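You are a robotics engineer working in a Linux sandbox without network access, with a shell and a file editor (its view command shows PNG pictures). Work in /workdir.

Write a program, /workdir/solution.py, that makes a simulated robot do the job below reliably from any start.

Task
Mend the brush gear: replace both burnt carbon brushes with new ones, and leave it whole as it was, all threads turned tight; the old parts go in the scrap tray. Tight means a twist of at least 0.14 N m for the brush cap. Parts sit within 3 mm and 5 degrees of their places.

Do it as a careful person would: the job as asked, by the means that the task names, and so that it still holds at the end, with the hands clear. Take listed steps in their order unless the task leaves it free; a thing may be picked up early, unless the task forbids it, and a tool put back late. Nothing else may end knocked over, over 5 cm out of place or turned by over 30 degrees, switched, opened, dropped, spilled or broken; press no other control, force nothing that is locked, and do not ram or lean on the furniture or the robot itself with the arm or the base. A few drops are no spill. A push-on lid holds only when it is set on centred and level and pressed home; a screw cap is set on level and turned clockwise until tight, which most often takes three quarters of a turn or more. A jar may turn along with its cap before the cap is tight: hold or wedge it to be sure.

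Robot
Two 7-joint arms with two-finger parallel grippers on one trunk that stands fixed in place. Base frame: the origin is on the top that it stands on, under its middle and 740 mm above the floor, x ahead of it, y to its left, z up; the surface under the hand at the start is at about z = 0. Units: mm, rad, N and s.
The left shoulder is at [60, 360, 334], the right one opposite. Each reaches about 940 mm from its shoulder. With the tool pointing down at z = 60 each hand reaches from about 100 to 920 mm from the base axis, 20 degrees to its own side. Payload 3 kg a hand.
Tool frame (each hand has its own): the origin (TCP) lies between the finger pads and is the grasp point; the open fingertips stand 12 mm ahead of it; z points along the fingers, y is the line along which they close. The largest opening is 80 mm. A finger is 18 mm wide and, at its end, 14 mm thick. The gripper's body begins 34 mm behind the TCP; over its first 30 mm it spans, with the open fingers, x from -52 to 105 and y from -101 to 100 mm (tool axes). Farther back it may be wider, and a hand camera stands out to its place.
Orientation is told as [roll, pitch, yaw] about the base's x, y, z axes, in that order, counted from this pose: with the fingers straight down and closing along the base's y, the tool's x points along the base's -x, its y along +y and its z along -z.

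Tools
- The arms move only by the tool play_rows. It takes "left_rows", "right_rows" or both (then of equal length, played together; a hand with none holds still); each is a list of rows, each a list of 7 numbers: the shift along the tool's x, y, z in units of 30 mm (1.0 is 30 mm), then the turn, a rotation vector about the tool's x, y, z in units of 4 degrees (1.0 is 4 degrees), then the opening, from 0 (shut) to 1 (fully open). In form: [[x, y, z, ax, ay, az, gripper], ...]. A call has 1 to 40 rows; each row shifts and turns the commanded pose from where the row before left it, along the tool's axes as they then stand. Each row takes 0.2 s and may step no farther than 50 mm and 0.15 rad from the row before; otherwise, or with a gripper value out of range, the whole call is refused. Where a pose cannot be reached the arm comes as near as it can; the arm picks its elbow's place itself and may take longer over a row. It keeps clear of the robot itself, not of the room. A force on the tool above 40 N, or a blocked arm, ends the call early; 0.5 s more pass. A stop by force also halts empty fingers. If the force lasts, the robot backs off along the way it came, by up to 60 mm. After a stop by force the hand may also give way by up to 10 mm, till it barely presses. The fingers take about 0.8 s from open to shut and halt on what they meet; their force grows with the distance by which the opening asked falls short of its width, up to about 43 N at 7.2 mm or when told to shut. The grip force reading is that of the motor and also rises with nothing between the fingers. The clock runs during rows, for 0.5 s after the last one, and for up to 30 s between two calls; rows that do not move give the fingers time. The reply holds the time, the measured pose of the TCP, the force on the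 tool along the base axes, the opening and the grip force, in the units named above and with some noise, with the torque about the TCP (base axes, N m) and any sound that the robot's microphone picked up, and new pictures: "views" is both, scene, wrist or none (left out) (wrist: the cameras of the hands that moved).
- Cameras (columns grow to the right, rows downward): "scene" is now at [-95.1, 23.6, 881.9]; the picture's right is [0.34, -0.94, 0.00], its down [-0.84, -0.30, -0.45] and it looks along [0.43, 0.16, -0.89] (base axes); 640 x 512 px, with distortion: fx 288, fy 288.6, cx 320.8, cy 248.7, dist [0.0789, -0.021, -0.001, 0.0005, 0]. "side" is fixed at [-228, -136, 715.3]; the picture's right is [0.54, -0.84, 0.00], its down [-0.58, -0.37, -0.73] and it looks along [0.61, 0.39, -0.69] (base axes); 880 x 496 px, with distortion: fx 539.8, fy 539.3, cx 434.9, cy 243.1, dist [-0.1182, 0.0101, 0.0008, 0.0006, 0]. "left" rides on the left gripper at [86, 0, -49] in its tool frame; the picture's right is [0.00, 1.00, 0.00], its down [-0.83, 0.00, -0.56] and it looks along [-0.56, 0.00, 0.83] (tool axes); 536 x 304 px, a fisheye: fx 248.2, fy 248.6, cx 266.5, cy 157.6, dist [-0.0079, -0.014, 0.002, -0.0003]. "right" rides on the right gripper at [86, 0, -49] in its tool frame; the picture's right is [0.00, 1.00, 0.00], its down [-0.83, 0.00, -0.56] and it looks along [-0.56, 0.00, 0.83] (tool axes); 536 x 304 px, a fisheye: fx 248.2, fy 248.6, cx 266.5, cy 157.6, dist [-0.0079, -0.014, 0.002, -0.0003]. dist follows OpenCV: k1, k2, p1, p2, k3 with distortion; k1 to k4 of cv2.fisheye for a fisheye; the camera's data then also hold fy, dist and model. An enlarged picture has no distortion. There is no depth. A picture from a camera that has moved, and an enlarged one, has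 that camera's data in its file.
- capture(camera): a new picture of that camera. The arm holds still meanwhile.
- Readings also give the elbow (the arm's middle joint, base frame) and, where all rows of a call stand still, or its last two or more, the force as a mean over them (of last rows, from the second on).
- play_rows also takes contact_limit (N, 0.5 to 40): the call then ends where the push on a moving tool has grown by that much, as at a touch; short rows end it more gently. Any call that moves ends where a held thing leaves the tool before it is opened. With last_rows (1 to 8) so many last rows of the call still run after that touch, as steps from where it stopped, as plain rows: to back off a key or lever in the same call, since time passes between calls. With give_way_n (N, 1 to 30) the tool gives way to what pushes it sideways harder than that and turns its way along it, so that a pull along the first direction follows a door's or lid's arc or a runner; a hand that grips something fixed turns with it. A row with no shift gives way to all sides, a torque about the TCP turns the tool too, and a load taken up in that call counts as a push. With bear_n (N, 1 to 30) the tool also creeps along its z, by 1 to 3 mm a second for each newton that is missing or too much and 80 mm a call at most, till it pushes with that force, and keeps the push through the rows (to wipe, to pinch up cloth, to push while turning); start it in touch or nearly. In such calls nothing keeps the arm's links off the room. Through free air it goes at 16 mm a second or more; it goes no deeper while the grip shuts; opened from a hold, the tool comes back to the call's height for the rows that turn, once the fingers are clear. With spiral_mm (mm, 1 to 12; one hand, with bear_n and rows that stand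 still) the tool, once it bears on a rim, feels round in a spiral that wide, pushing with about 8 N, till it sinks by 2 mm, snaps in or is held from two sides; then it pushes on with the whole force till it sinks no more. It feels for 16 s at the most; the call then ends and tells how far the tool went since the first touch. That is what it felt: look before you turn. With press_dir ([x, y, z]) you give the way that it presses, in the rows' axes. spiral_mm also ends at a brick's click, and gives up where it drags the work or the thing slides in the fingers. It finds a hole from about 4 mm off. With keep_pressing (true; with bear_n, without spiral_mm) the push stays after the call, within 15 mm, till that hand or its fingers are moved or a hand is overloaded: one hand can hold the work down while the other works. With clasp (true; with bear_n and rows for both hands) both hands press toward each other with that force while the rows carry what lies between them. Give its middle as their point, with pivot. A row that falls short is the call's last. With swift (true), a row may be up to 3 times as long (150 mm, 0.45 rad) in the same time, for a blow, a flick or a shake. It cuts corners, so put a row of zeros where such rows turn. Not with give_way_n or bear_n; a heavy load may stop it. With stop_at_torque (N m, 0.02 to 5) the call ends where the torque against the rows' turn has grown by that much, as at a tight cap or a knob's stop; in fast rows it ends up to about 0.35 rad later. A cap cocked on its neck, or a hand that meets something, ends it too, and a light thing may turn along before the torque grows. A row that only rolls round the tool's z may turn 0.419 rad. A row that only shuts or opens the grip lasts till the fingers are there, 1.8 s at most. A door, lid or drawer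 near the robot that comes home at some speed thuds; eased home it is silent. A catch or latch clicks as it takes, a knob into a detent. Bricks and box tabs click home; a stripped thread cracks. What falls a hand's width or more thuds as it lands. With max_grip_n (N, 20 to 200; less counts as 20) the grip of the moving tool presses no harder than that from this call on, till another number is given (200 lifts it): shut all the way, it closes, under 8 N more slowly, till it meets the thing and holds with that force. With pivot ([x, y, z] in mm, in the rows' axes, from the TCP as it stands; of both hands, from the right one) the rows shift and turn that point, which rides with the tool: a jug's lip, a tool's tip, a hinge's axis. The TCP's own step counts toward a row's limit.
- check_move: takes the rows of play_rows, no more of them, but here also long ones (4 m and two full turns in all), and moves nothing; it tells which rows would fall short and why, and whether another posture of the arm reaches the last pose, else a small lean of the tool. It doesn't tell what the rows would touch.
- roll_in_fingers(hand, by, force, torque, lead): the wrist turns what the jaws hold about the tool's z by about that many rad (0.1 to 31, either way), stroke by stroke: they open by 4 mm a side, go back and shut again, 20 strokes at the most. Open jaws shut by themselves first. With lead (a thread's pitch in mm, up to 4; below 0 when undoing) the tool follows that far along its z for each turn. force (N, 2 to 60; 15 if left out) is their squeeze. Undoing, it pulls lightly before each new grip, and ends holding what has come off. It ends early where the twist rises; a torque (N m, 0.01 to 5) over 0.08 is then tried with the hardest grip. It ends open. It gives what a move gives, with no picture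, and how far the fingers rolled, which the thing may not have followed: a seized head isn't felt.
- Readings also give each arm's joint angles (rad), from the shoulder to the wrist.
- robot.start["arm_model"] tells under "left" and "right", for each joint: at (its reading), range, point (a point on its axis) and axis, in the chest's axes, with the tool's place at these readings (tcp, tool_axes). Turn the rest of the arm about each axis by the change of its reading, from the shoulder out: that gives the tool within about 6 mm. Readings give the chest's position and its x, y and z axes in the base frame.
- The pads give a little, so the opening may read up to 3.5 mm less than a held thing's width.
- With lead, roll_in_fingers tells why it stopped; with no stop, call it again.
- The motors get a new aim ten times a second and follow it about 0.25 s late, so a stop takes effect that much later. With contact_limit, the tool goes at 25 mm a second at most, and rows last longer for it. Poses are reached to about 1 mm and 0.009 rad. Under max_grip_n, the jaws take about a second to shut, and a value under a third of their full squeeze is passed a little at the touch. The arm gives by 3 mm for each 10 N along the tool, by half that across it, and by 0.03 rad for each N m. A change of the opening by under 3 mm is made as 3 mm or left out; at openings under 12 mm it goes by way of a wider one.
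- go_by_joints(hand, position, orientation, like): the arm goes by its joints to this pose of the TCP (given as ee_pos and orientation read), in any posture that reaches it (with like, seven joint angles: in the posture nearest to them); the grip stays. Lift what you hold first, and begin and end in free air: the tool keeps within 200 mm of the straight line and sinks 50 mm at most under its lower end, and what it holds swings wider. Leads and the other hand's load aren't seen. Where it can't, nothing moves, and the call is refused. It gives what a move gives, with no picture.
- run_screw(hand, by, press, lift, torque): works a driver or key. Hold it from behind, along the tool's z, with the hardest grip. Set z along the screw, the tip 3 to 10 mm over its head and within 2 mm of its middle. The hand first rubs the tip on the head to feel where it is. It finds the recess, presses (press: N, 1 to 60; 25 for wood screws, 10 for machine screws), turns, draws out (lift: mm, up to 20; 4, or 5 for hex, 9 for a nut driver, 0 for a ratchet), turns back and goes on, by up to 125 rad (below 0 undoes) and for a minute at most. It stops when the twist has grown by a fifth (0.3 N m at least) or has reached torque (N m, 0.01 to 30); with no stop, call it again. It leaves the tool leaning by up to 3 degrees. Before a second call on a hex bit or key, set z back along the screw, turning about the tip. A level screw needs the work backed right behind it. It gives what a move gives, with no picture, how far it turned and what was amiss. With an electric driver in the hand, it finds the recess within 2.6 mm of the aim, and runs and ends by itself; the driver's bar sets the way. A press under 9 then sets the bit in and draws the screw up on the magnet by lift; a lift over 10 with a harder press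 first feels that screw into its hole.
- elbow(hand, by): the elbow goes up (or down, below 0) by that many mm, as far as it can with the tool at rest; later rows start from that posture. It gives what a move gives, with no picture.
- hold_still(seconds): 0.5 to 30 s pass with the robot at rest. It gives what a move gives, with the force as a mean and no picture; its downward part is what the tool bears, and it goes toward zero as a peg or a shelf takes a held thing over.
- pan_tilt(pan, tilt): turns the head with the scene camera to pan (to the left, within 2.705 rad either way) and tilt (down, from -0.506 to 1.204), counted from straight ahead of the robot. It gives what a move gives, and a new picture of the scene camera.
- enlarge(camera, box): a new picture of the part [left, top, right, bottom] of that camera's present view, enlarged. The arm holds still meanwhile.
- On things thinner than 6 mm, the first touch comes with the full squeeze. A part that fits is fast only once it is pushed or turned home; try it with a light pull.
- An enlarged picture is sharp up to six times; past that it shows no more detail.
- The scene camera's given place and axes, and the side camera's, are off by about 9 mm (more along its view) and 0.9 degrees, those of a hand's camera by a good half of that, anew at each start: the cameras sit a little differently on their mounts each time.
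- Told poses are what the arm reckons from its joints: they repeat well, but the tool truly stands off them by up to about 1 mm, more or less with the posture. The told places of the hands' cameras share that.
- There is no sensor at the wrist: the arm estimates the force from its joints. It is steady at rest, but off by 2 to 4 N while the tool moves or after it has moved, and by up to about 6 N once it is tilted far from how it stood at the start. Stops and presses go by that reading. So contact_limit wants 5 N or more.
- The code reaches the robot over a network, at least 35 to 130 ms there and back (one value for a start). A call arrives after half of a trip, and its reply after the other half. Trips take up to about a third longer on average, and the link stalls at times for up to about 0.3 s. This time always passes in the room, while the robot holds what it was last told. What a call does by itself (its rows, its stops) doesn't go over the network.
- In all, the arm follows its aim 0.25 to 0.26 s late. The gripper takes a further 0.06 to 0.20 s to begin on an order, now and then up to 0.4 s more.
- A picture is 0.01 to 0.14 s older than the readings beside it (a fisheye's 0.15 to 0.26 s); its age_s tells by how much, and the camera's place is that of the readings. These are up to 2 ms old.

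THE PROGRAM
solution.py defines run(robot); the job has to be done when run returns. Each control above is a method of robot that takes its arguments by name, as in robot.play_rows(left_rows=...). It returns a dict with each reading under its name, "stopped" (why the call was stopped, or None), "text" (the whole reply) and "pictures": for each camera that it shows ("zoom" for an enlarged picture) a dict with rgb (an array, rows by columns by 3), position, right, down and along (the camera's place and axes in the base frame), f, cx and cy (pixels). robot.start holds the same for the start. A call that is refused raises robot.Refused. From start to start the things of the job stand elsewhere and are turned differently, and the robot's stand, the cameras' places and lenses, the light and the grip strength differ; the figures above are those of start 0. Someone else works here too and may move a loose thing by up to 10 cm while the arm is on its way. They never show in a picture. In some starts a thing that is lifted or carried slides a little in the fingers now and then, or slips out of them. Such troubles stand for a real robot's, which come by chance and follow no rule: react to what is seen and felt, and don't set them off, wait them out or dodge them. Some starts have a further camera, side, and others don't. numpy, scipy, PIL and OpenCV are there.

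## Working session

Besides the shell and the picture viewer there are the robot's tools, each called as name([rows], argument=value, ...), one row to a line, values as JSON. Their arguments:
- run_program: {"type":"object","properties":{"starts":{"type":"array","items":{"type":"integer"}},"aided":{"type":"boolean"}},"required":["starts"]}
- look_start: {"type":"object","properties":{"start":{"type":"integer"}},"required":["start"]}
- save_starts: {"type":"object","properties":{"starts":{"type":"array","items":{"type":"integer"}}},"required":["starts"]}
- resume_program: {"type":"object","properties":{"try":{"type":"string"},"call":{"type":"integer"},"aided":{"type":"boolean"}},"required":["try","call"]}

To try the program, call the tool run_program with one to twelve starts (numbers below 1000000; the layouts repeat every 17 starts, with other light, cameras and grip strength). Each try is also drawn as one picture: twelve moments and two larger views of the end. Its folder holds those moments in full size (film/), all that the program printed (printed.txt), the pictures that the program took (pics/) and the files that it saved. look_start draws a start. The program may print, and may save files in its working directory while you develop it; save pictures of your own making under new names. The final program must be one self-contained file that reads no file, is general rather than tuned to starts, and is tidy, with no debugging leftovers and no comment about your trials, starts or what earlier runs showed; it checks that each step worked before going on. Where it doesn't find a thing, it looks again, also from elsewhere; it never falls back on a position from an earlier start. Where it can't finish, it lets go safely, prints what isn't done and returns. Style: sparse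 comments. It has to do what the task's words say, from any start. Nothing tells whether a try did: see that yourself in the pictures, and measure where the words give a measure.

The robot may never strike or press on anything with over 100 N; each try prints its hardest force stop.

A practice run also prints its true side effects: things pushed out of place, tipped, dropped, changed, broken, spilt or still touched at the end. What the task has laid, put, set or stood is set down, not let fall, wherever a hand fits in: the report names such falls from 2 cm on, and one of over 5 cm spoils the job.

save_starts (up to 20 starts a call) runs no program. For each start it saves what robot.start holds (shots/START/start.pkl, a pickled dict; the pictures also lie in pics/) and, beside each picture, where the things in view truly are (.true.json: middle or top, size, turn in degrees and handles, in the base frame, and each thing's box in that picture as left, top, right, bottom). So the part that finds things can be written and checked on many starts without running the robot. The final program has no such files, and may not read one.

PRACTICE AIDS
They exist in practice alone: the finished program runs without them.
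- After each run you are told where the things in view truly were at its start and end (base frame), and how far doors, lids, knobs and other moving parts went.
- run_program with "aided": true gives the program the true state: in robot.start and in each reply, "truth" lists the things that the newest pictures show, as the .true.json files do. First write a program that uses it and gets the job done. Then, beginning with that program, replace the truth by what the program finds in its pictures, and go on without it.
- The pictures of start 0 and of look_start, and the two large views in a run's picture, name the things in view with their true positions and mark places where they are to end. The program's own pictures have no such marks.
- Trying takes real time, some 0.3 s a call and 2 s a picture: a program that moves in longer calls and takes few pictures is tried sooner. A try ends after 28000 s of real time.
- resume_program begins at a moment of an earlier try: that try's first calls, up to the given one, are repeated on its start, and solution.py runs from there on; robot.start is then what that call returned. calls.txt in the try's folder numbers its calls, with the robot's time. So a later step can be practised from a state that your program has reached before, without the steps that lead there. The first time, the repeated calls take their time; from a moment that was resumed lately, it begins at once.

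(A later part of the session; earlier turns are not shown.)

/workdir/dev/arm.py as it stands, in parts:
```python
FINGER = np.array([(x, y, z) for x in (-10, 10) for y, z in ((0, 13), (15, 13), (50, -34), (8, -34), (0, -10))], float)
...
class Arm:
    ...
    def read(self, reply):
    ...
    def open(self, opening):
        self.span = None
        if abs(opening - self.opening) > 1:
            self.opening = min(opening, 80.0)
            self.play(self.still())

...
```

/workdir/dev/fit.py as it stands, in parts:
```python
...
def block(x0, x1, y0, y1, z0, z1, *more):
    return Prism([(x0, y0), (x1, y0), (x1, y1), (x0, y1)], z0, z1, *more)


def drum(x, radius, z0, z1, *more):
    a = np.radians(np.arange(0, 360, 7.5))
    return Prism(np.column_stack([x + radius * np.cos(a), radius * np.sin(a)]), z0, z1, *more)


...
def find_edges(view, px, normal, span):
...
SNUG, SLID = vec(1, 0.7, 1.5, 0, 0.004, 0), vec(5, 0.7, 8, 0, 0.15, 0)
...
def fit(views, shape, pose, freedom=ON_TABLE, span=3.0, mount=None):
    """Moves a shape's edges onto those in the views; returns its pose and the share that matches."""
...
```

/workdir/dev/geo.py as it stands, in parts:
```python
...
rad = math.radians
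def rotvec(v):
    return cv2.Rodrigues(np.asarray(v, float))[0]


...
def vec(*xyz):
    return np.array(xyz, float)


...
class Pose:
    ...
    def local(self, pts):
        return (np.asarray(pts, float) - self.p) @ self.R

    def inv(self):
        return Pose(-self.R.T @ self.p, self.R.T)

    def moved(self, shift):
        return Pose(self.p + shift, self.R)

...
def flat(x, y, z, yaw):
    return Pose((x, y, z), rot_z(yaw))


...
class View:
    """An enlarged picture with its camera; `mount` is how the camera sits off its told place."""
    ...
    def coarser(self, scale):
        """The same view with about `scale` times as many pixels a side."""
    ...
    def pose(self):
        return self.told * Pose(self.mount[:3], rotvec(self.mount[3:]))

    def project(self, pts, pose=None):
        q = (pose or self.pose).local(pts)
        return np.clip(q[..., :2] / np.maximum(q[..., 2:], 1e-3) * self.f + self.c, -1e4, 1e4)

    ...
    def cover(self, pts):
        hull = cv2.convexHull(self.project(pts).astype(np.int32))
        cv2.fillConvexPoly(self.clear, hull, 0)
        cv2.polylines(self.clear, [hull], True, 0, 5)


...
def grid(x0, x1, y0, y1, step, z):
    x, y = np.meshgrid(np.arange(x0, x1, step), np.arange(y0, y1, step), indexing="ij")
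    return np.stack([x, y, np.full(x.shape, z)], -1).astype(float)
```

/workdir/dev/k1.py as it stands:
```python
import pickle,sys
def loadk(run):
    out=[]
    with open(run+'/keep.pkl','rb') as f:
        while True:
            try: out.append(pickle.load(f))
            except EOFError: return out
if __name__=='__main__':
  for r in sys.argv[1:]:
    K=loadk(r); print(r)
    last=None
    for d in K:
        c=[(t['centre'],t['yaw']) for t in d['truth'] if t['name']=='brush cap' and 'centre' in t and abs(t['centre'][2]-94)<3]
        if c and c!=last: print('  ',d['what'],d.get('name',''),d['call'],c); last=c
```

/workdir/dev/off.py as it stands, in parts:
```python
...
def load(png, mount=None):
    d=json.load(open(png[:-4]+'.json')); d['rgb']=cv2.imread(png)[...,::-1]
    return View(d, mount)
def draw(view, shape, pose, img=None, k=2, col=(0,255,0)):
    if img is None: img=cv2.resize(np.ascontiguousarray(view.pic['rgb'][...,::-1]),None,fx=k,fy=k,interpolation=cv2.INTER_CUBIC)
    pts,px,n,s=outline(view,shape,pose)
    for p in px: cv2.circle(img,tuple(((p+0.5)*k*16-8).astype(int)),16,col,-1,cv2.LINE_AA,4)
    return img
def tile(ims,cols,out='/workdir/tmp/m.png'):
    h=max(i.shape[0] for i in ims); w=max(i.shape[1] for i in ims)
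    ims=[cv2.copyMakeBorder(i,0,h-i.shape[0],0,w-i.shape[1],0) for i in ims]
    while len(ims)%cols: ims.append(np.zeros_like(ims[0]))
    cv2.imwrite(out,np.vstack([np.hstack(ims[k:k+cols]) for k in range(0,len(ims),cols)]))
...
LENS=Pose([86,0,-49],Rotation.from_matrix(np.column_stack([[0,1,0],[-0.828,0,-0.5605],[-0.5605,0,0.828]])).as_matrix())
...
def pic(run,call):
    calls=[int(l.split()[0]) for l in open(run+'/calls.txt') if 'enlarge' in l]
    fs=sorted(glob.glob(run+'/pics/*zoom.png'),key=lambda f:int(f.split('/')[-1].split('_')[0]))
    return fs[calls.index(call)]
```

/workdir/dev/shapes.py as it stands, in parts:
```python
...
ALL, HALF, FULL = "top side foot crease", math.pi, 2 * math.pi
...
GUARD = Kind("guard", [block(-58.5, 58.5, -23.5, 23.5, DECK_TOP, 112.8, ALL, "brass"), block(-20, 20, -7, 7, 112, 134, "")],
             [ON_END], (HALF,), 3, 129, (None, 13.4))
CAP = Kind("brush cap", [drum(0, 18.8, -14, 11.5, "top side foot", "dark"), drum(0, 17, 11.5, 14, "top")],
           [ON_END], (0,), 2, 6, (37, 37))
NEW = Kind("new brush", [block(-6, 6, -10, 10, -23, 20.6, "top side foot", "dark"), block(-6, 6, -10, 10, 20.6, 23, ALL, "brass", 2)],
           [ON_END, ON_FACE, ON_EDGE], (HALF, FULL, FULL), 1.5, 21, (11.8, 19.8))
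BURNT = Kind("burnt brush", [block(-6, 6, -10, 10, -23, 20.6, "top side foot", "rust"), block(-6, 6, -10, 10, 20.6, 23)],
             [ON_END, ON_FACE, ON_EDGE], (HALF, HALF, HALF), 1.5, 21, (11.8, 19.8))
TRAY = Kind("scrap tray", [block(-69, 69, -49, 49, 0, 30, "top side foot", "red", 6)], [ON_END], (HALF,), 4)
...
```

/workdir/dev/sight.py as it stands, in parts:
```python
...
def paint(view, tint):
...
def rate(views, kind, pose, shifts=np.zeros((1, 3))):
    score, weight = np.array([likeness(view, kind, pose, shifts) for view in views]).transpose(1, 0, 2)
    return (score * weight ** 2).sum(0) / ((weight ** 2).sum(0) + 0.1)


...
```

View /workdir/tmp/m.png

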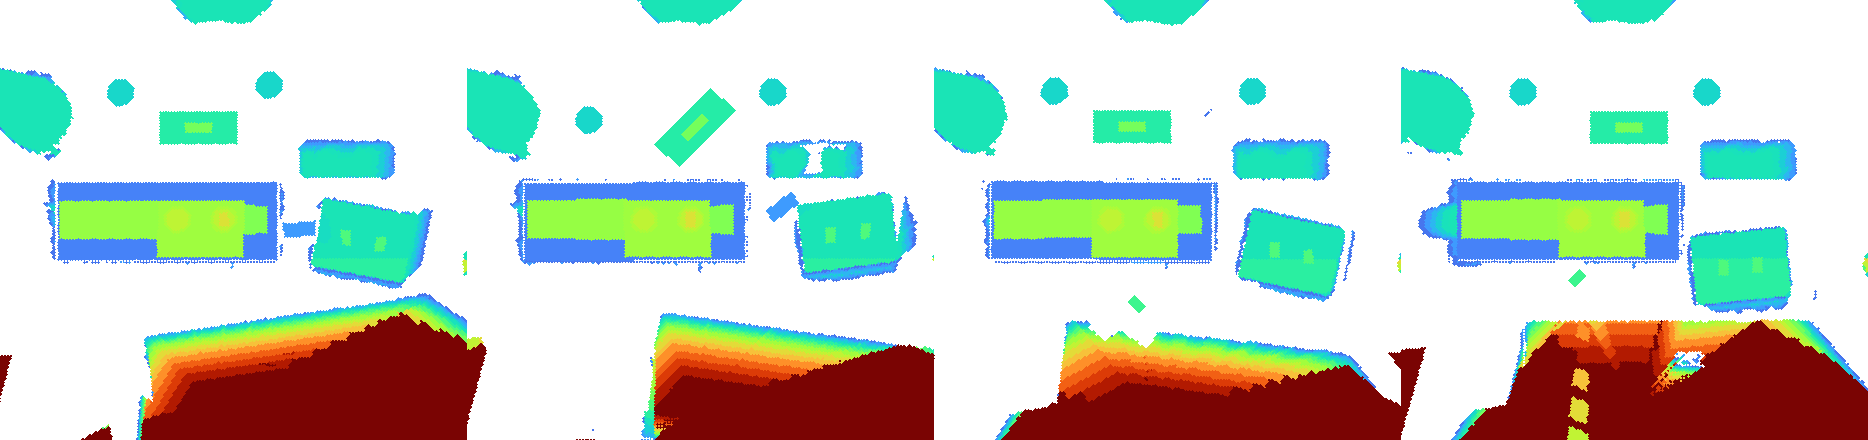

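```bash
cd /workdir && cat > dev/t12.py <<'E'
import sys; sys.path.insert(0,'/workdir/dev')
from off import *
from k1 import loadk
def zooms(run): return sorted(glob.glob(run+'/pics/*zoom.png'),key=lambda f:int(f.split('/')[-1].split('_')[0]))
def medview(run,mount):
    fs=zooms(run)[1:9]; vs=[load(f) for f in fs]; vs=[v for v in vs if v.f<330]
    v=View({**vs[0].pic,'rgb':np.median([v.pic['rgb'] for v in vs],0).astype(np.uint8)},mount); v.told=LENS
    return v
R16=[f'/workdir/runs/016_start{s}' for s in (1,3,8,12,13,14,15,16,19,21,24,28)]
def pads(x0,x1,y0,y1,z0,z1,w=80):
    return [block(x0,x1,w/2+y0,w/2+y1,z0,z1,ALL,None,1.5),block(x0,x1,-w/2-y1,-w/2-y0,z0,z1,ALL,None,1.5)]
if __name__=='__main__':
    out=[]
    for r in R16[2:8]:
        m=loadk(r)[1]['mount']; v=medview(r,m)
        img=draw(v,pads(-9,9,2,11,-10,12),Pose(np.zeros(3),np.eye(3)),k=3)
        out.append(img[1050:1560])
    tile(out[:3],1)
E
python dev/t12.py
```

```text
(no output)
```

View /workdir/tmp/m.png

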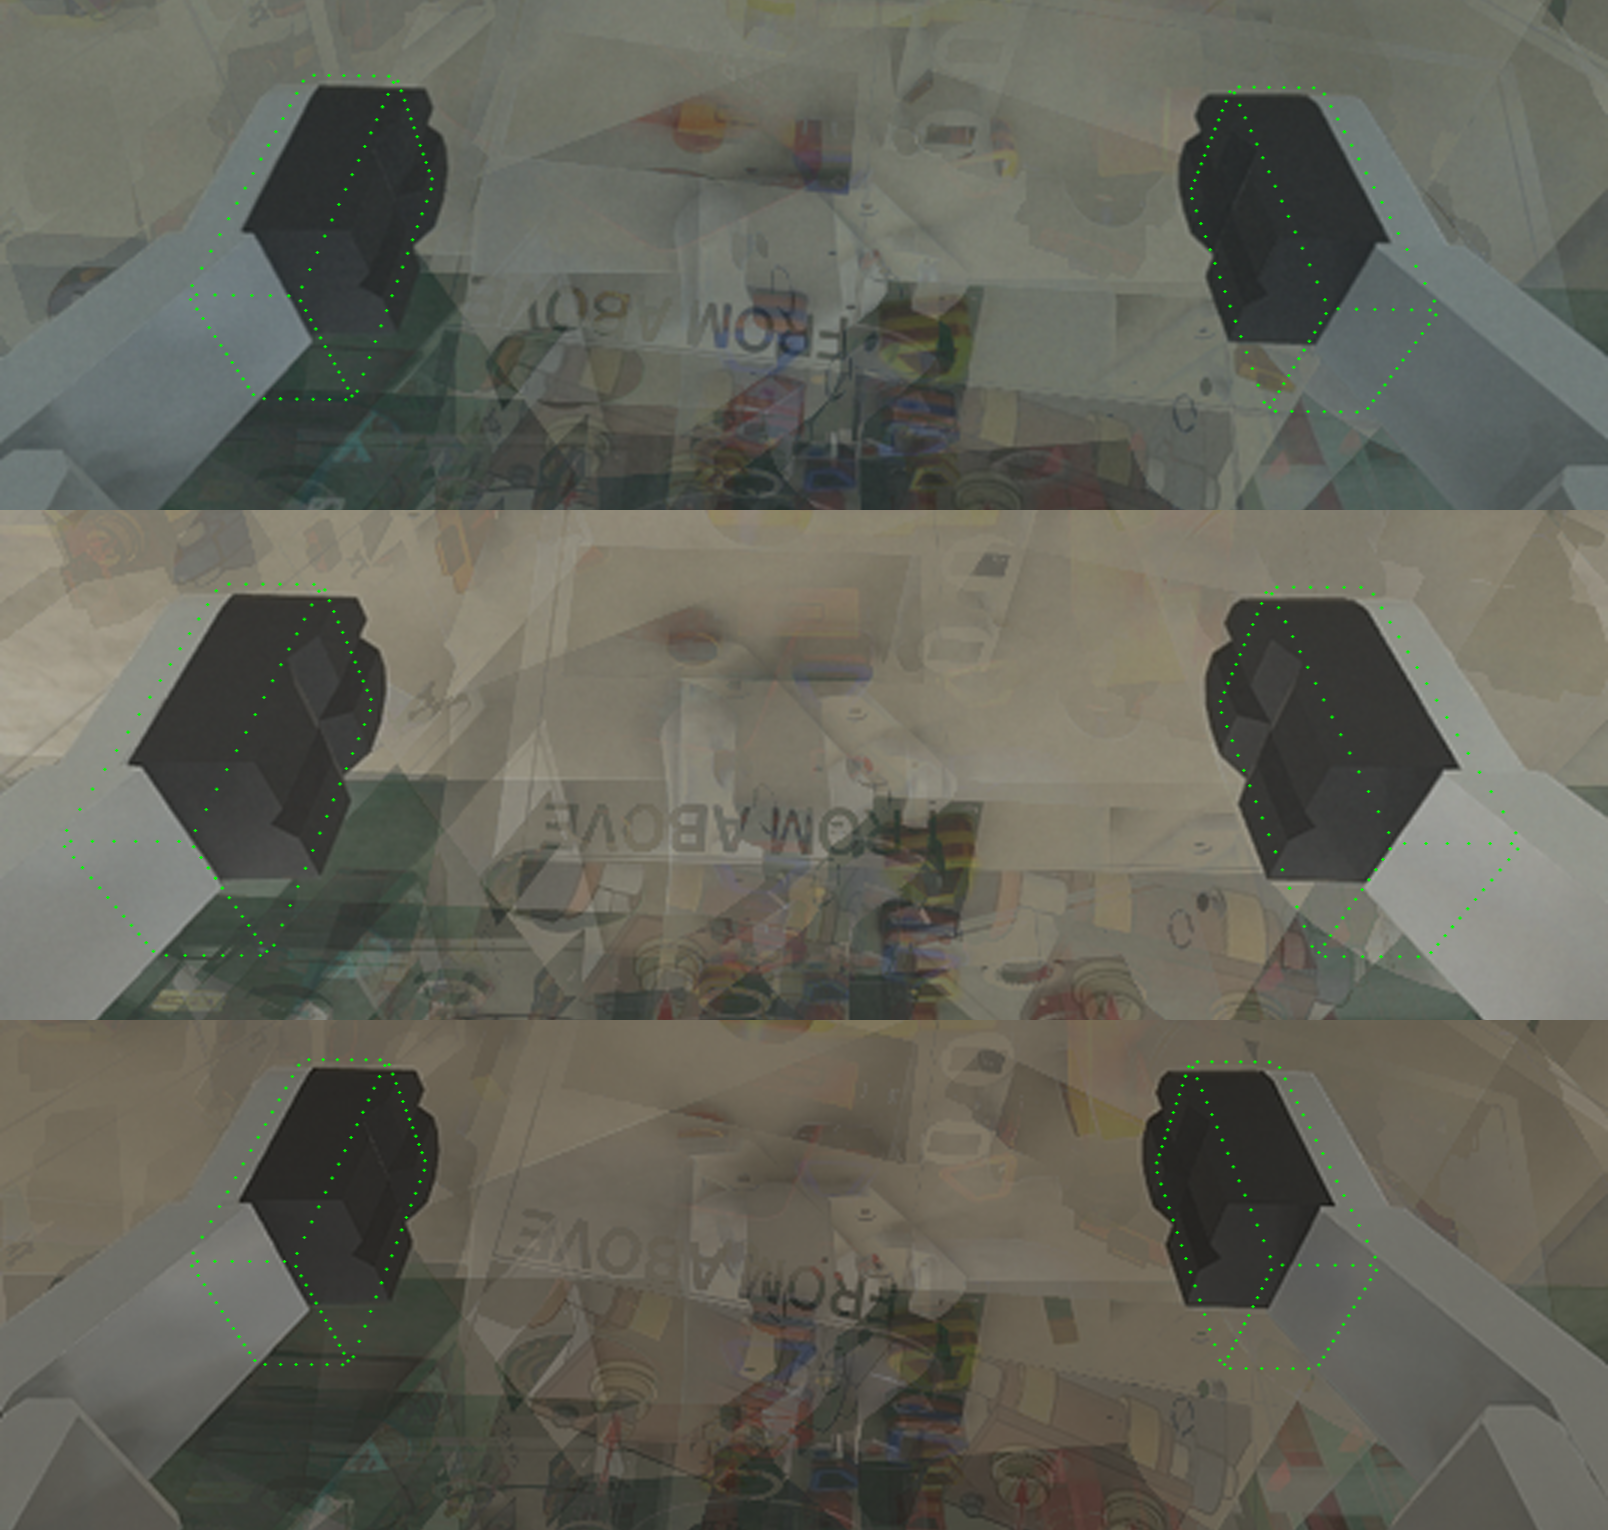

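```bash
cd /workdir && cat > dev/t13.py <<'E'
from t12 import *
cal=pickle.load(open('/workdir/tmp/cal14.pkl','rb'))
V=[medview(r,loadk(r)[1]['mount']) for r in R16]+[medview(f'/workdir/runs/014_start{s}',cal[s][0]) for s in S14]
I=Pose(np.zeros(3),np.eye(3))
# segments: tip, outer, back-outer, back-bottom, back-top ; each has one free offset
def segs(p):
    zt,yo,yb,zb,zf=p
    return [((9,42,zt),(9,48,zt)),((9,yo,9),(9,yo,-3)),((6,yb,zb),(-7,yb,zb)),((-9,42,zb),(-9,47,zb)),((9,41,zf),(9,48,zf))]
p=np.array([11,50,49,-5,-5.])
T=np.zeros((len(V),3))
for it in range(6):
    rows=[]
    for k,v in enumerate(V):
        for j in range(4):
            for side in (-1,1):
                a,b=(np.array(q)*[1,side,1] for q in segs(p)[j]); t=np.linspace(0,1,8)[:,None]
                pts=a+t*(b-a); px=v.project(pts+T[k]); d=px[-1]-px[0]; n=np.tile(d[::-1]*[1,-1]/np.linalg.norm(d),(8,1))
                to,w=find_edges(v,px,n,np.full(8,[9,7,5,4,3,3][it]))
                rows.append((k,j,side,to,n,w))
    def res(x):
        p_,T_=x[:5],x[5:].reshape(-1,3); out=[]
        for k,j,side,to,n,w in rows:
            a,b=(np.array(q)*[1,side,1] for q in segs(p_)[j]); t=np.linspace(0,1,8)[:,None]
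            out.append(((V[k].project(a+t*(b-a)+T_[k])-to)*n).sum(1)*w)
        return np.r_[np.concatenate(out),T_.ravel()*0.05,T_.mean(0)*5]
    r=least_squares(res,np.r_[p,T.ravel()],loss='soft_l1',f_scale=0.5,max_nfev=6); p,T=r.x[:5],r.x[5:].reshape(-1,3)
    print(p, np.median(abs(r.fun)))
print(T.std(0)); print(T.round(1).tolist())
out=[]
for k in (0,2,5):
    v=V[k]; img=cv2.resize(np.ascontiguousarray(v.pic['rgb'][...,::-1]),None,fx=3,fy=3,interpolation=cv2.INTER_CUBIC)
    for a,b in segs(p)[:4]:
        for side in (-1,1):
            for q in v.project(np.linspace(a,b,8)*[1,side,1]+T[k]): cv2.circle(img,tuple(((q+0.5)*3*16-8).astype(int)),20,(0,255,0),-1,cv2.LINE_AA,4)
    out.append(img[1100:1450])
tile(out,1)
E
cd dev && time python t13.py
```

```text
[10.87 49.66 48.98 -4.35 -5.  ] 0.6185534698517933
[10.9  49.65 48.83 -4.23 -5.  ] 0.29537850505472063
[ 10.99  49.7   49.01  -4.06 -75.8 ] 0.228425616310576
[ 10.99  49.69  48.97  -4.06 -75.8 ] 0.19600804240155528
[  11.     49.7    48.98   -4.07 -594.4 ] 0.19705524945220665
[   10.99    49.7     48.98    -4.07 -1193.01] 0.19829646354667663
[0.26 0.15 0.35]
[[0.1, 0.5, -0.4], [-0.2, 0.1, 0.2], [-0.1, 0.2, 0.1], [-0.0, 0.0, -0.2], [-0.3, 0.0, 0.1], [-0.5, 0.4, 0.2], [-0.6, 0.1, 0.3], [0.2, 0.2, -0.6], [0.0, 0.0, -0.5], [0.5, 0.3, 0.3], [-0.2, 0.3, -0.1], [-0.2, 0.1, 0.3], [-0.1, 0.3, 0.3], [-0.3, 0.2, 0.7], [0.5, -0.0, -0.6], [-0.4, 0.3, 0.3], [-0.1, 0.1, -0.1], [-0.1, -0.0, -0.4], [-0.1, 0.1, 0.0], [0.1, 0.1, 0.3], [-0.1, 0.1, -0.2], [0.1, 0.5, -0.6], [-0.1, 0.3, 0.4], [0.3, 0.1, 0.2]]
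real	0m25.248s
user	0m24.830s
sys	0m1.947s
```

View /workdir/tmp/m.png

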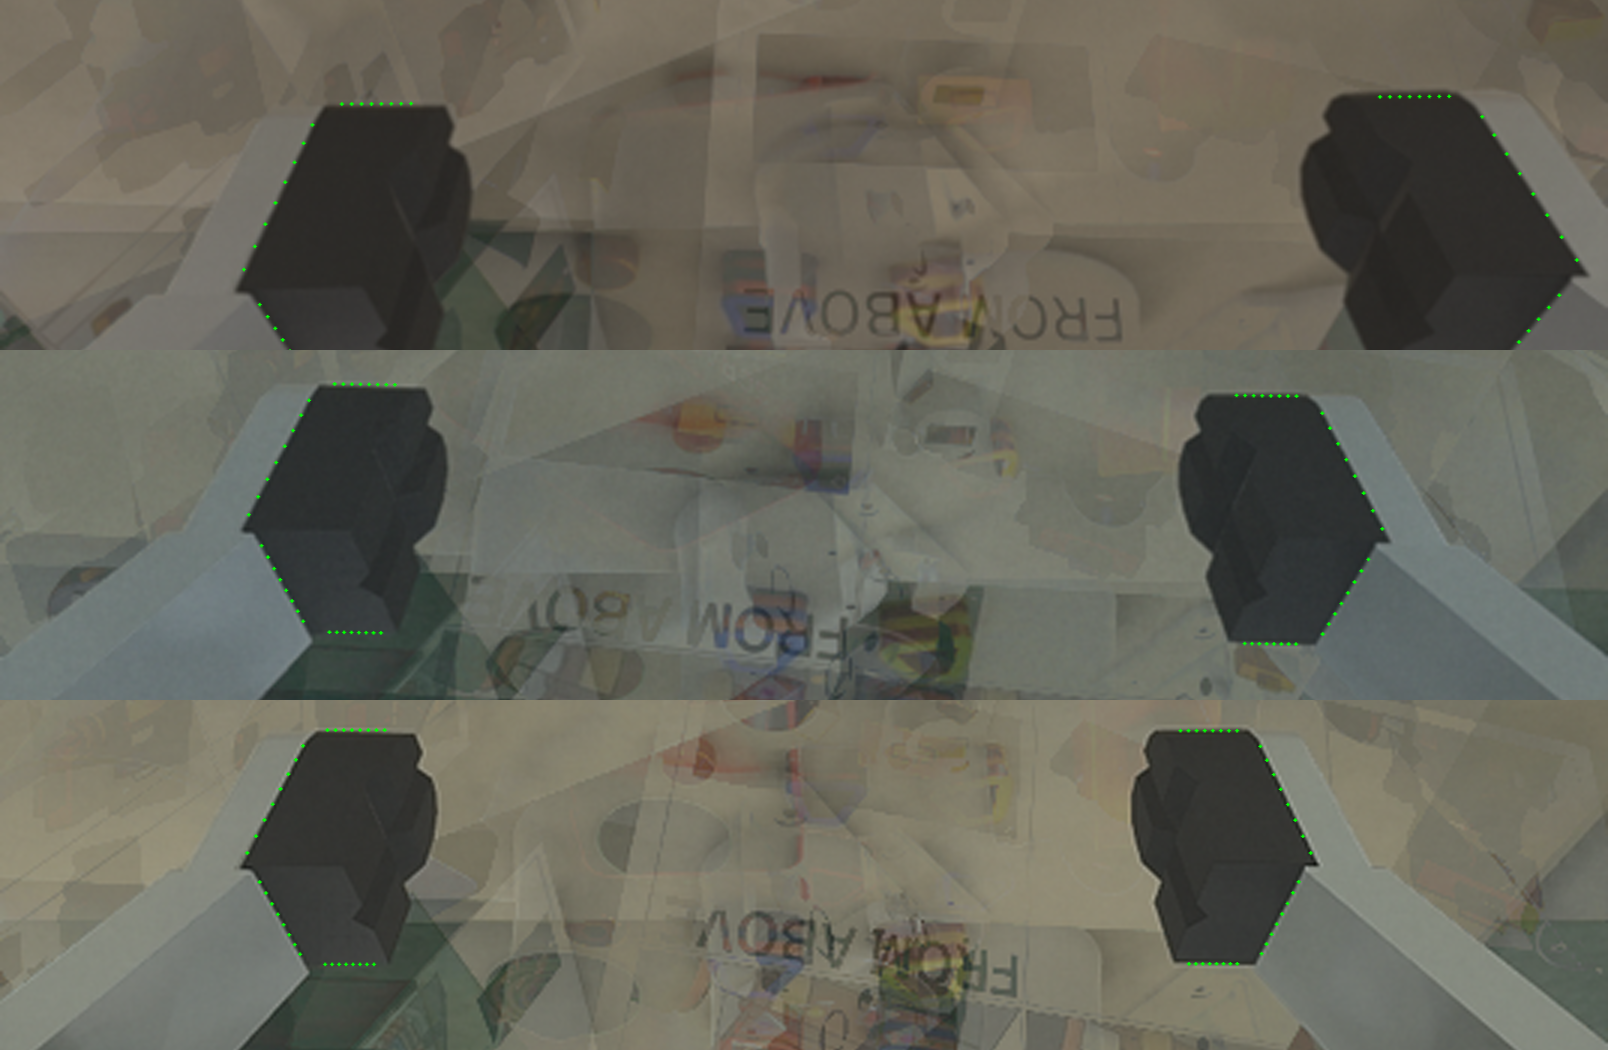

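```bash
cd /workdir && cat > dev/t14.py <<'E'
from t12 import *
KINDS={k.name:k for k in (GUARD,CAP,NEW,BURNT,TRAY)}
def grips(runs):
    for r in runs:
        for d in loadk(r):
            if d['what']=='grip':
                v=load(pic(r,d['call']),d['mount']); at=Pose(*d['at'])
                for side in (-1,1): v.cover(at((FINGER+[0,d['width']/2,0])*[1,side,1]))
                v.told=at.inv()*v.told
                yield r,d,v,KINDS[d['kind']],Pose(*d['grip'])
if __name__=='__main__':
    out=[]
    want={('1',104),('28',101),('14',66),('28',117),('14',134),('15',150),('15',120),('12',111)}
    for r,d,v,kind,g in grips(R16):
        if (r.split('start')[1],d['call']) in want:
            img=draw(v,kind.shape,g,k=1.5); img[cv2.resize(v.clear,img.shape[1::-1])<0.5,0]=90
            img=cv2.convertScaleAbs(img[330:,150:-150],alpha=1.6)
            cv2.putText(img,r[-7:]+f":{d['call']}",(5,15),0,0.5,(0,255,255)); out.append(img)
    tile(out,4)
E
cd dev && time python t14.py
```

```text
real	0m5.207s
user	0m4.436s
sys	0m0.859s
```

View /workdir/tmp/m.png

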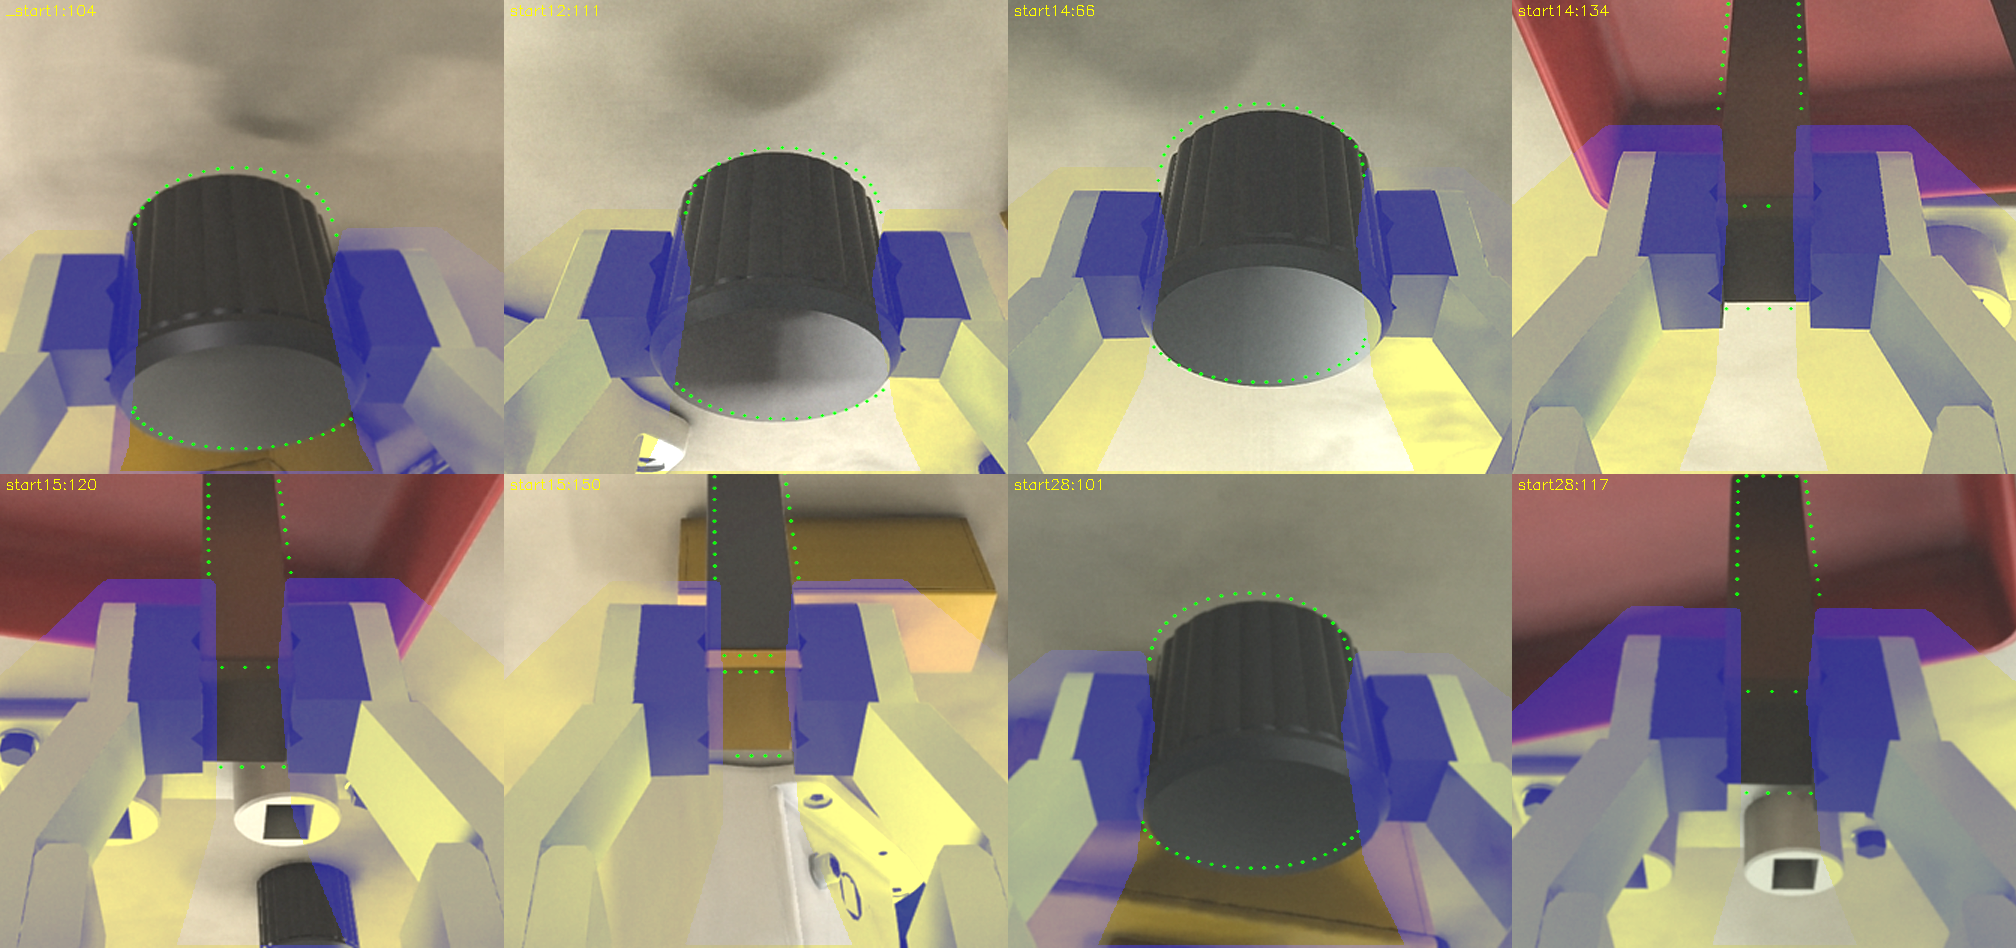

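```bash
cd /workdir && cat > dev/t15.py <<'E'
from t12 import *
LF={15:(556,-63,-142),16:(539,-44,-135),12:(561,-9,-127)}
out=[]
for s in (15,16):
    r=f'/workdir/runs/016_start{s}'; m=loadk(r)[1]['mount']
    x,y,a=LF[s]; L=flat(x,y,0,rad(a+180))
    for f in (zooms(r)[1],zooms(r)[2],zooms(r)[3]):
        v=load(f,m); img=cv2.convertScaleAbs(np.ascontiguousarray(v.pic['rgb'][...,::-1]),alpha=1.3)
        def seg(a,b,c):
            P=L(np.linspace(a,b,40)); P=P[v.pose.local(P)[:,2]>10]
            for q in v.project(P): cv2.circle(img,tuple((q*16).astype(int)),14,c,-1,cv2.LINE_AA,4)
        seg((-210,96.5,0),(210,96.5,0),(0,255,0))
        for u in (-210,210):
            seg((u,96.5,0),(u,0,265),(0,255,255)); seg((u,96.5,0),(u,-40,265),(255,0,255)); seg((u,-96.5,0),(u,96.5,0),(0,255,0))
        out.append(img)
tile(out,3)
E
cd dev && python t15.py
```

```text
(no output)
```

View /workdir/tmp/m.png

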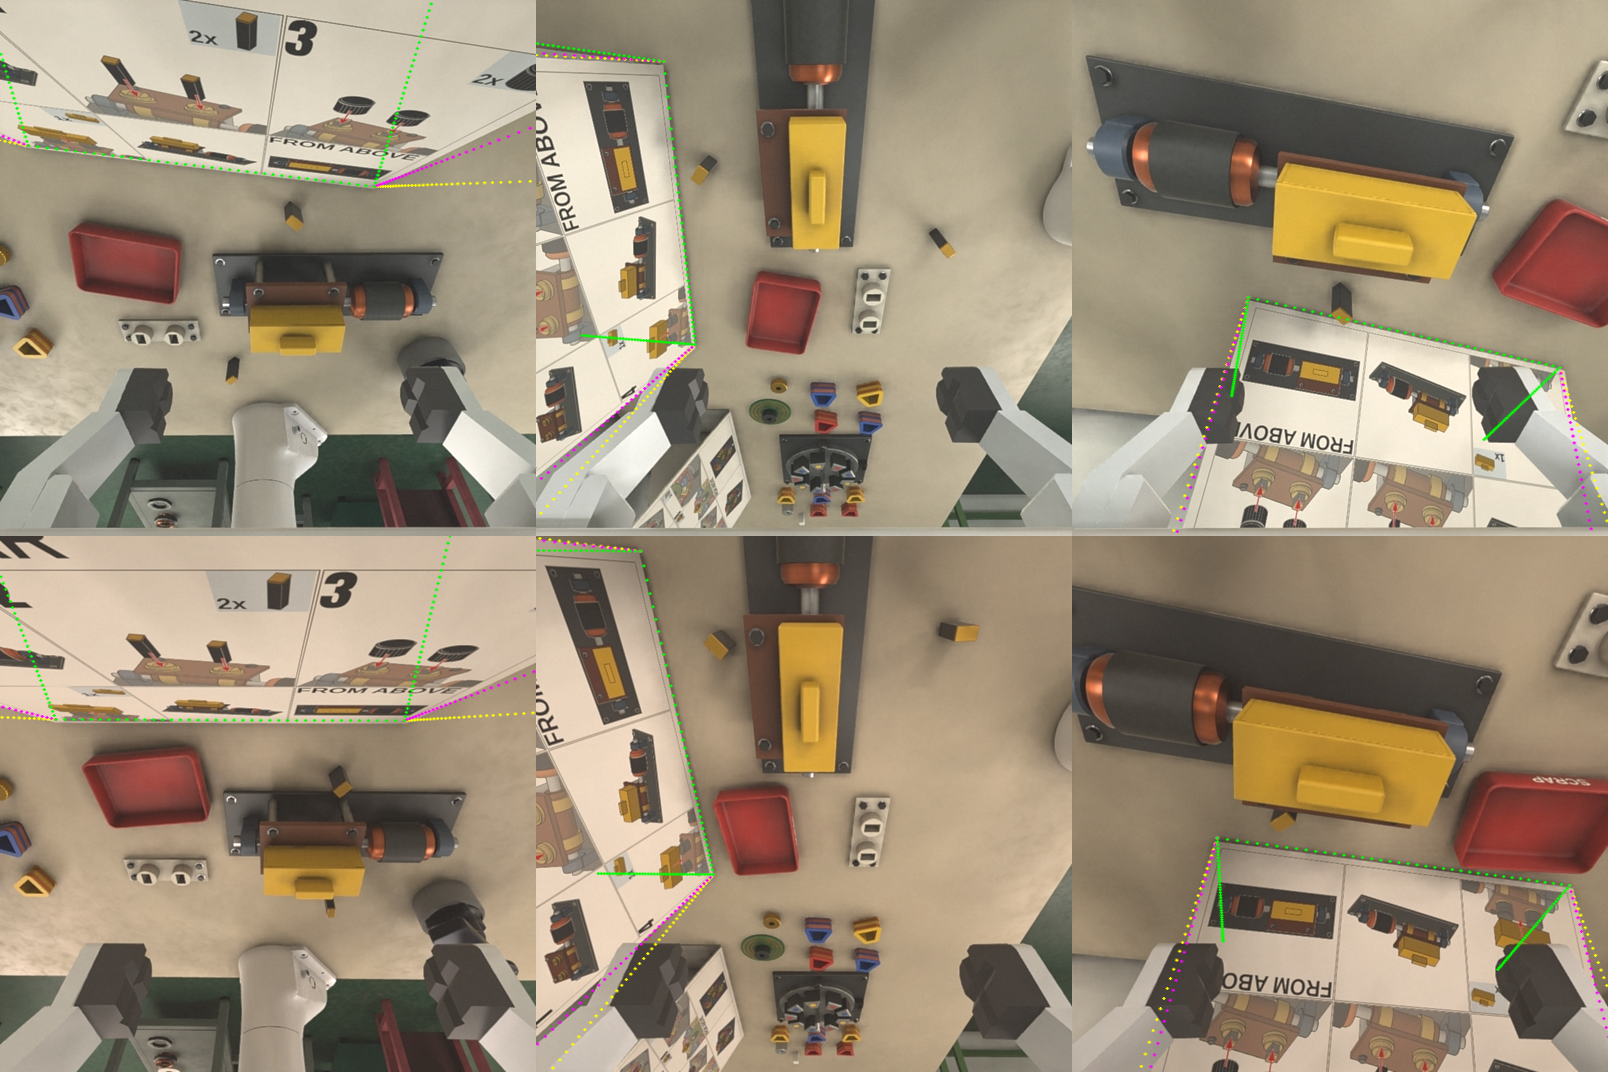

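```bash
cd /workdir && python - <<'E'
import re
p='dev/shapes.py'; s=open(p).read()
s=s.replace('drum(0, 17, 11.5, 14, "top")]','drum(0, 17, 11.5, 14, "top crease")]')
open(p,'w').write(s)
E
cat >> dev/sight.py <<'E'


def in_hand(view, kind, grip):
    """A held thing's pose in a view given in the tool's frame, and whether it has slid from `grip`."""
    coarse = [view.coarser(130 / view.f)]
    shifts = grid(-12, 13, -12, 13, 1, 0)[..., [0, 2, 1]].reshape(-1, 3)
    poses = [Pose((0, 0, 0), rotvec([0, rad(a), 0])) * grip for a in sorted(range(-24, 25, 3), key=abs)]
    scores = np.array([rate(coarse, kind, pose, shifts) for pose in poses])
    turn, shift = np.unravel_index(scores.argmax(), scores.shape)
    stayed = scores[:1, np.linalg.norm(shifts, axis=1) < 1.5].max()
    trace_hand(stayed, scores.max())
    if scores.max() < 1.3 * stayed + 0.03:
        return fit([view], kind.shape, grip, SNUG, 2)[0], False
    return fit([view], kind.shape, poses[turn].moved(shifts[shift]), SNUG, 2)[0], True
E
cat > dev/t16.py <<'E'
from t14 import *
import off
S=[]
off.trace_hand=lambda a,b: S.append((a,b))
rng=np.random.default_rng(0)
res={}
for r,d,v,kind,g in grips(R16):
    paint(v,d['tint'])
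    p,slid=in_hand(v,kind,g); a,b=S[-1]
    ang=lambda p,g: Rotation.from_matrix(p.R@g.R.T).as_rotvec(degrees=True)[1]
    if slid or b>1.2*a: print(r[-7:],d['call'],kind.name,f'{a:.2f} {b:.2f}',slid,p.p-g.p,f'{ang(p,g):.1f}')
    e=np.r_[rng.uniform(-6,6),0,rng.uniform(-6,6)]; t=rng.uniform(-15,15)
    fake=Pose(e,rotvec([0,rad(t),0]))*g
    q,s2=in_hand(v,kind,fake); top=vec(0,0,kind.hold)
    res.setdefault(kind.name,[]).append([a,b/a,s2,np.linalg.norm(q(top)-g(top)),abs(ang(q,g)),S[-1][1]/max(S[-1][0],.01)])
    if not s2: print('   missed',kind.name,e,t)
for k,x in res.items():
    x=np.array(x,float); print(k,len(x)); print(np.percentile(x,[0,10,50,90,100],axis=0).T)
E
cd dev && time python t16.py
```

```text
   missed guard [ 1.64  0.   -2.76] -13.77079428191416
_start1 72 brush cap 0.02 0.04 False [ 0.02 -0.08  0.25] 0.0
   missed brush cap [-5.8   0.    3.76] 12.382667318331652
   missed brush cap [1.28 0.   2.75] 1.3087497439626858
   missed burnt brush [5.22 0.   3.79] -14.917844994895557
   missed burnt brush [ 4.29  0.   -5.6 ] 6.889663392898321
   missed guard [-3.89  0.    4.36] 1.2438366074727512
   missed brush cap [-2.4   0.   -0.93] -14.15040986563611
   missed brush cap [-4.51  0.    2.05] 4.415685347227502
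   missed burnt brush [ 1.38  0.   -1.4 ] 14.91629807367633
   missed burnt brush [5.77 0.   2.23] 4.513778288034487
   missed new brush [ 2.26  0.   -1.33] -10.947104849327664
   missed guard [2.66 0.   0.3 ] -5.69274373323133
   missed brush cap [-0.17  0.    4.67] 13.021305478687491
_start8 96 brush cap 0.09 0.15 True [11.39 -0.03 -8.08] -6.0
   missed burnt brush [ 1.13  0.   -1.95] -3.2514299841551626
   missed burnt brush [ 4.68  0.   -3.27] 3.6956143405812725
   missed new brush [-4.99  0.    3.99] 8.6129492246605
   missed new brush [-3.13  0.    4.52] -13.24295895584417
_start8 176 brush cap 0.01 0.23 True [ 10.87  -0.02 -11.94] -3.0
   missed guard [ 3.56  0.   -3.23] -13.439360968067712
start12 77 brush cap 0.03 0.19 True [ -7.23  -0.07 -12.66] -24.0
   missed brush cap [ 0.96  0.   -2.42] 5.15984633869078
   missed burnt brush [-3.61  0.    5.31] -4.046694952655143
   missed burnt brush [-4.73  0.    1.55] 12.814636592036024
   missed new brush [-0.72  0.    5.46] -0.003125589370590376
   missed guard [-0.9   0.    1.44] 14.852895157059724
   missed brush cap [ 5.39  0.   -0.48] 7.731865359248744
start13 96 brush cap 0.02 0.24 True [  1.73   0.04 -11.14] 9.0
   missed burnt brush [-1.02  0.    2.81] 6.334286339692497
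   missed burnt brush [ 5.18  0.   -4.62] 6.870453512289281
   missed new brush [5.13 0.   5.62] -14.55881085103892
   missed new brush [4.36 0.   5.77] 13.716305388328905
start13 201 brush cap 0.01 0.31 True [ 12.25  -0.02 -12.24] 12.0
start13 238 brush cap 0.04 0.26 True [ 12.37  -0.04 -11.94] 3.0
start13 280 guard 0.00 0.00 False [-0.11 -0.04  0.65] 0.0
   missed guard [3.62 0.   5.08] -7.016091831231223
   missed guard [ 0.47  0.   -0.69] 12.93051947943465
   missed brush cap [-5.51  0.    2.78] 3.431197408469899
   missed brush cap [-5.66  0.    2.63] -14.52024811429284
   missed burnt brush [3.1  0.   0.15] 12.873126623910185
   missed burnt brush [-5.21  0.    4.1 ] -12.999299736986957
   missed new brush [-1.87  0.   -0.84] 13.981862423522106
   missed guard [ 0.75  0.   -2.89] -7.749728577169651
start15 68 brush cap 0.04 0.24 True [11.11 -0.   11.93] -9.0
   missed brush cap [-2.54  0.    1.03] 1.6227150651980367
   missed burnt brush [3.72 0.   0.73] -6.3473635670636845
   missed burnt brush [-1.05  0.    3.82] 3.7951938725926055
   missed new brush [ 5.51  0.   -1.57] 1.5783453156386145
   missed guard [1.13 0.   4.18] -10.635793854404048
start16 72 brush cap 0.14 0.18 False [-0.19 -0.61 -0.34] 0.0
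   missed brush cap [ 3.87  0.   -1.02] 9.894119558343082
   missed burnt brush [-5.88  0.   -1.62] -12.641098885030804
   missed burnt brush [ 1.83  0.   -2.71] 6.079562119793589
   missed new brush [ 5.33  0.   -4.48] 10.943348862023225
   missed guard [-5.29  0.   -1.43] -2.1067781646427015
   missed brush cap [-0.13  0.    5.72] 8.270735643054852
   missed brush cap [-2.29  0.   -2.76] 10.893606125679533
   missed burnt brush [4.58 0.   0.13] -4.6711280711302425
   missed burnt brush [ 5.94  0.   -2.21] -9.518628632203127
   missed new brush [4.56 0.   3.75] 5.036682167140537
   missed new brush [5.5  0.   5.11] 7.447455099052622
start19 257 brush cap 0.02 0.28 True [ 10.34   0.17 -12.52] -15.0
start19 299 guard 0.00 0.01 False [0.02 0.7  0.76] -0.0
   missed guard [-1.25  0.    4.92] 1.8420230265066877
   missed guard [ 0.94  0.   -3.67] 0.7806674585362554
   missed brush cap [ 0.28  0.   -4.93] 14.458280793801187
   missed brush cap [ 0.86  0.   -5.92] 8.17947603676166
   missed burnt brush [5.74 0.   1.08] -5.40955091152005
   missed burnt brush [-3.75  0.    2.07] -9.14677804629585
   missed new brush [0.93 0.   1.23] 13.872692793731431
   missed new brush [-5.13  0.   -0.  ] 7.322924378479449
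start21 185 brush cap 0.04 0.35 True [  5.63  -0.09 -11.15] -12.0
start21 227 brush cap 0.01 0.23 True [ 11.15   0.09 -11.82] -9.0
   missed guard [ 4.48  0.   -0.33] 12.37865800922657
   missed guard [3.19 0.   4.98] -11.17790972853281
   missed brush cap [-5.12  0.   -5.16] 11.06562883041958
start24 94 brush cap 0.10 0.21 True [12.69 -0.08 -1.91] 6.0
   missed burnt brush [ 2.08  0.   -2.18] 6.3263958979783474
   missed burnt brush [-0.48  0.    0.09] 8.689971973796112
   missed new brush [-4.89  0.    0.95] -9.082951581123943
   missed new brush [ 3.7   0.   -0.13] 14.660860001034589
start24 186 brush cap 0.03 0.22 True [  9.59   0.09 -12.76] -21.0
   missed guard [-0.22  0.    3.76] 3.0854671572334915
   missed brush cap [1.86 0.   4.96] -13.041887507661258
   missed brush cap [ 4.02  0.   -1.42] -5.233631516978868
   missed burnt brush [5.93 0.   3.37] -0.4339458366123665
guard 15
[[ 0.    0.    0.    0.    0.  ]
 [  nan   nan   nan   nan   nan]
 [ 0.    0.    0.    0.    0.  ]
 [ 0.76  2.16  3.67  6.27  6.67]
 [ 0.8   1.43  7.78 13.61 14.85]
 [ 0.    0.    0.    0.    0.52]]
brush cap 32
[[ 0.    0.    0.    0.04  0.14]
 [  nan   nan   nan   nan   nan]
 [ 0.    0.    0.    1.    1.  ]
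 [ 1.44  2.64  6.34 18.35 21.92]
 [ 1.24  1.95 10.09 25.32 30.28]
 [ 0.    0.    0.   17.9  38.93]]
burnt brush 23
[[ 0.    0.    0.    0.    0.  ]
 [  nan   nan   nan   nan   nan]
 [ 0.    0.    0.    0.    0.  ]
 [ 0.79  2.44  5.01  6.77  7.14]
 [ 0.43  3.72  6.35 12.97 14.92]
 [ 0.    0.    0.    0.    0.  ]]
new brush 15
[[ 0.    0.    0.    0.    0.  ]
 [  nan   nan   nan   nan   nan]
 [ 0.    0.    0.    0.    0.  ]
 [ 2.01  2.35  5.39  7.43  7.65]
 [ 0.    2.96 10.94 14.33 14.66]
 [ 0.    0.    0.    0.    0.  ]]/workdir/dev/t16.py:15: RuntimeWarning: invalid value encountered in scalar divide
  res.setdefault(kind.name,[]).append([a,b/a,s2,np.linalg.norm(q(top)-g(top)),abs(ang(q,g)),S[-1][1]/max(S[-1][0],.01)])
/workdir/dev/t16.py:15: RuntimeWarning: divide by zero encountered in scalar divide
  res.setdefault(kind.name,[]).append([a,b/a,s2,np.linalg.norm(q(top)-g(top)),abs(ang(q,g)),S[-1][1]/max(S[-1][0],.01)])
numpy/lib/_function_base_impl.py:4673: RuntimeWarning: invalid value encountered in multiply
  lerp_interpolation = asanyarray(add(a, diff_b_a * t, out=out))

real	0m14.559s
user	0m14.370s
sys	0m0.900s
```

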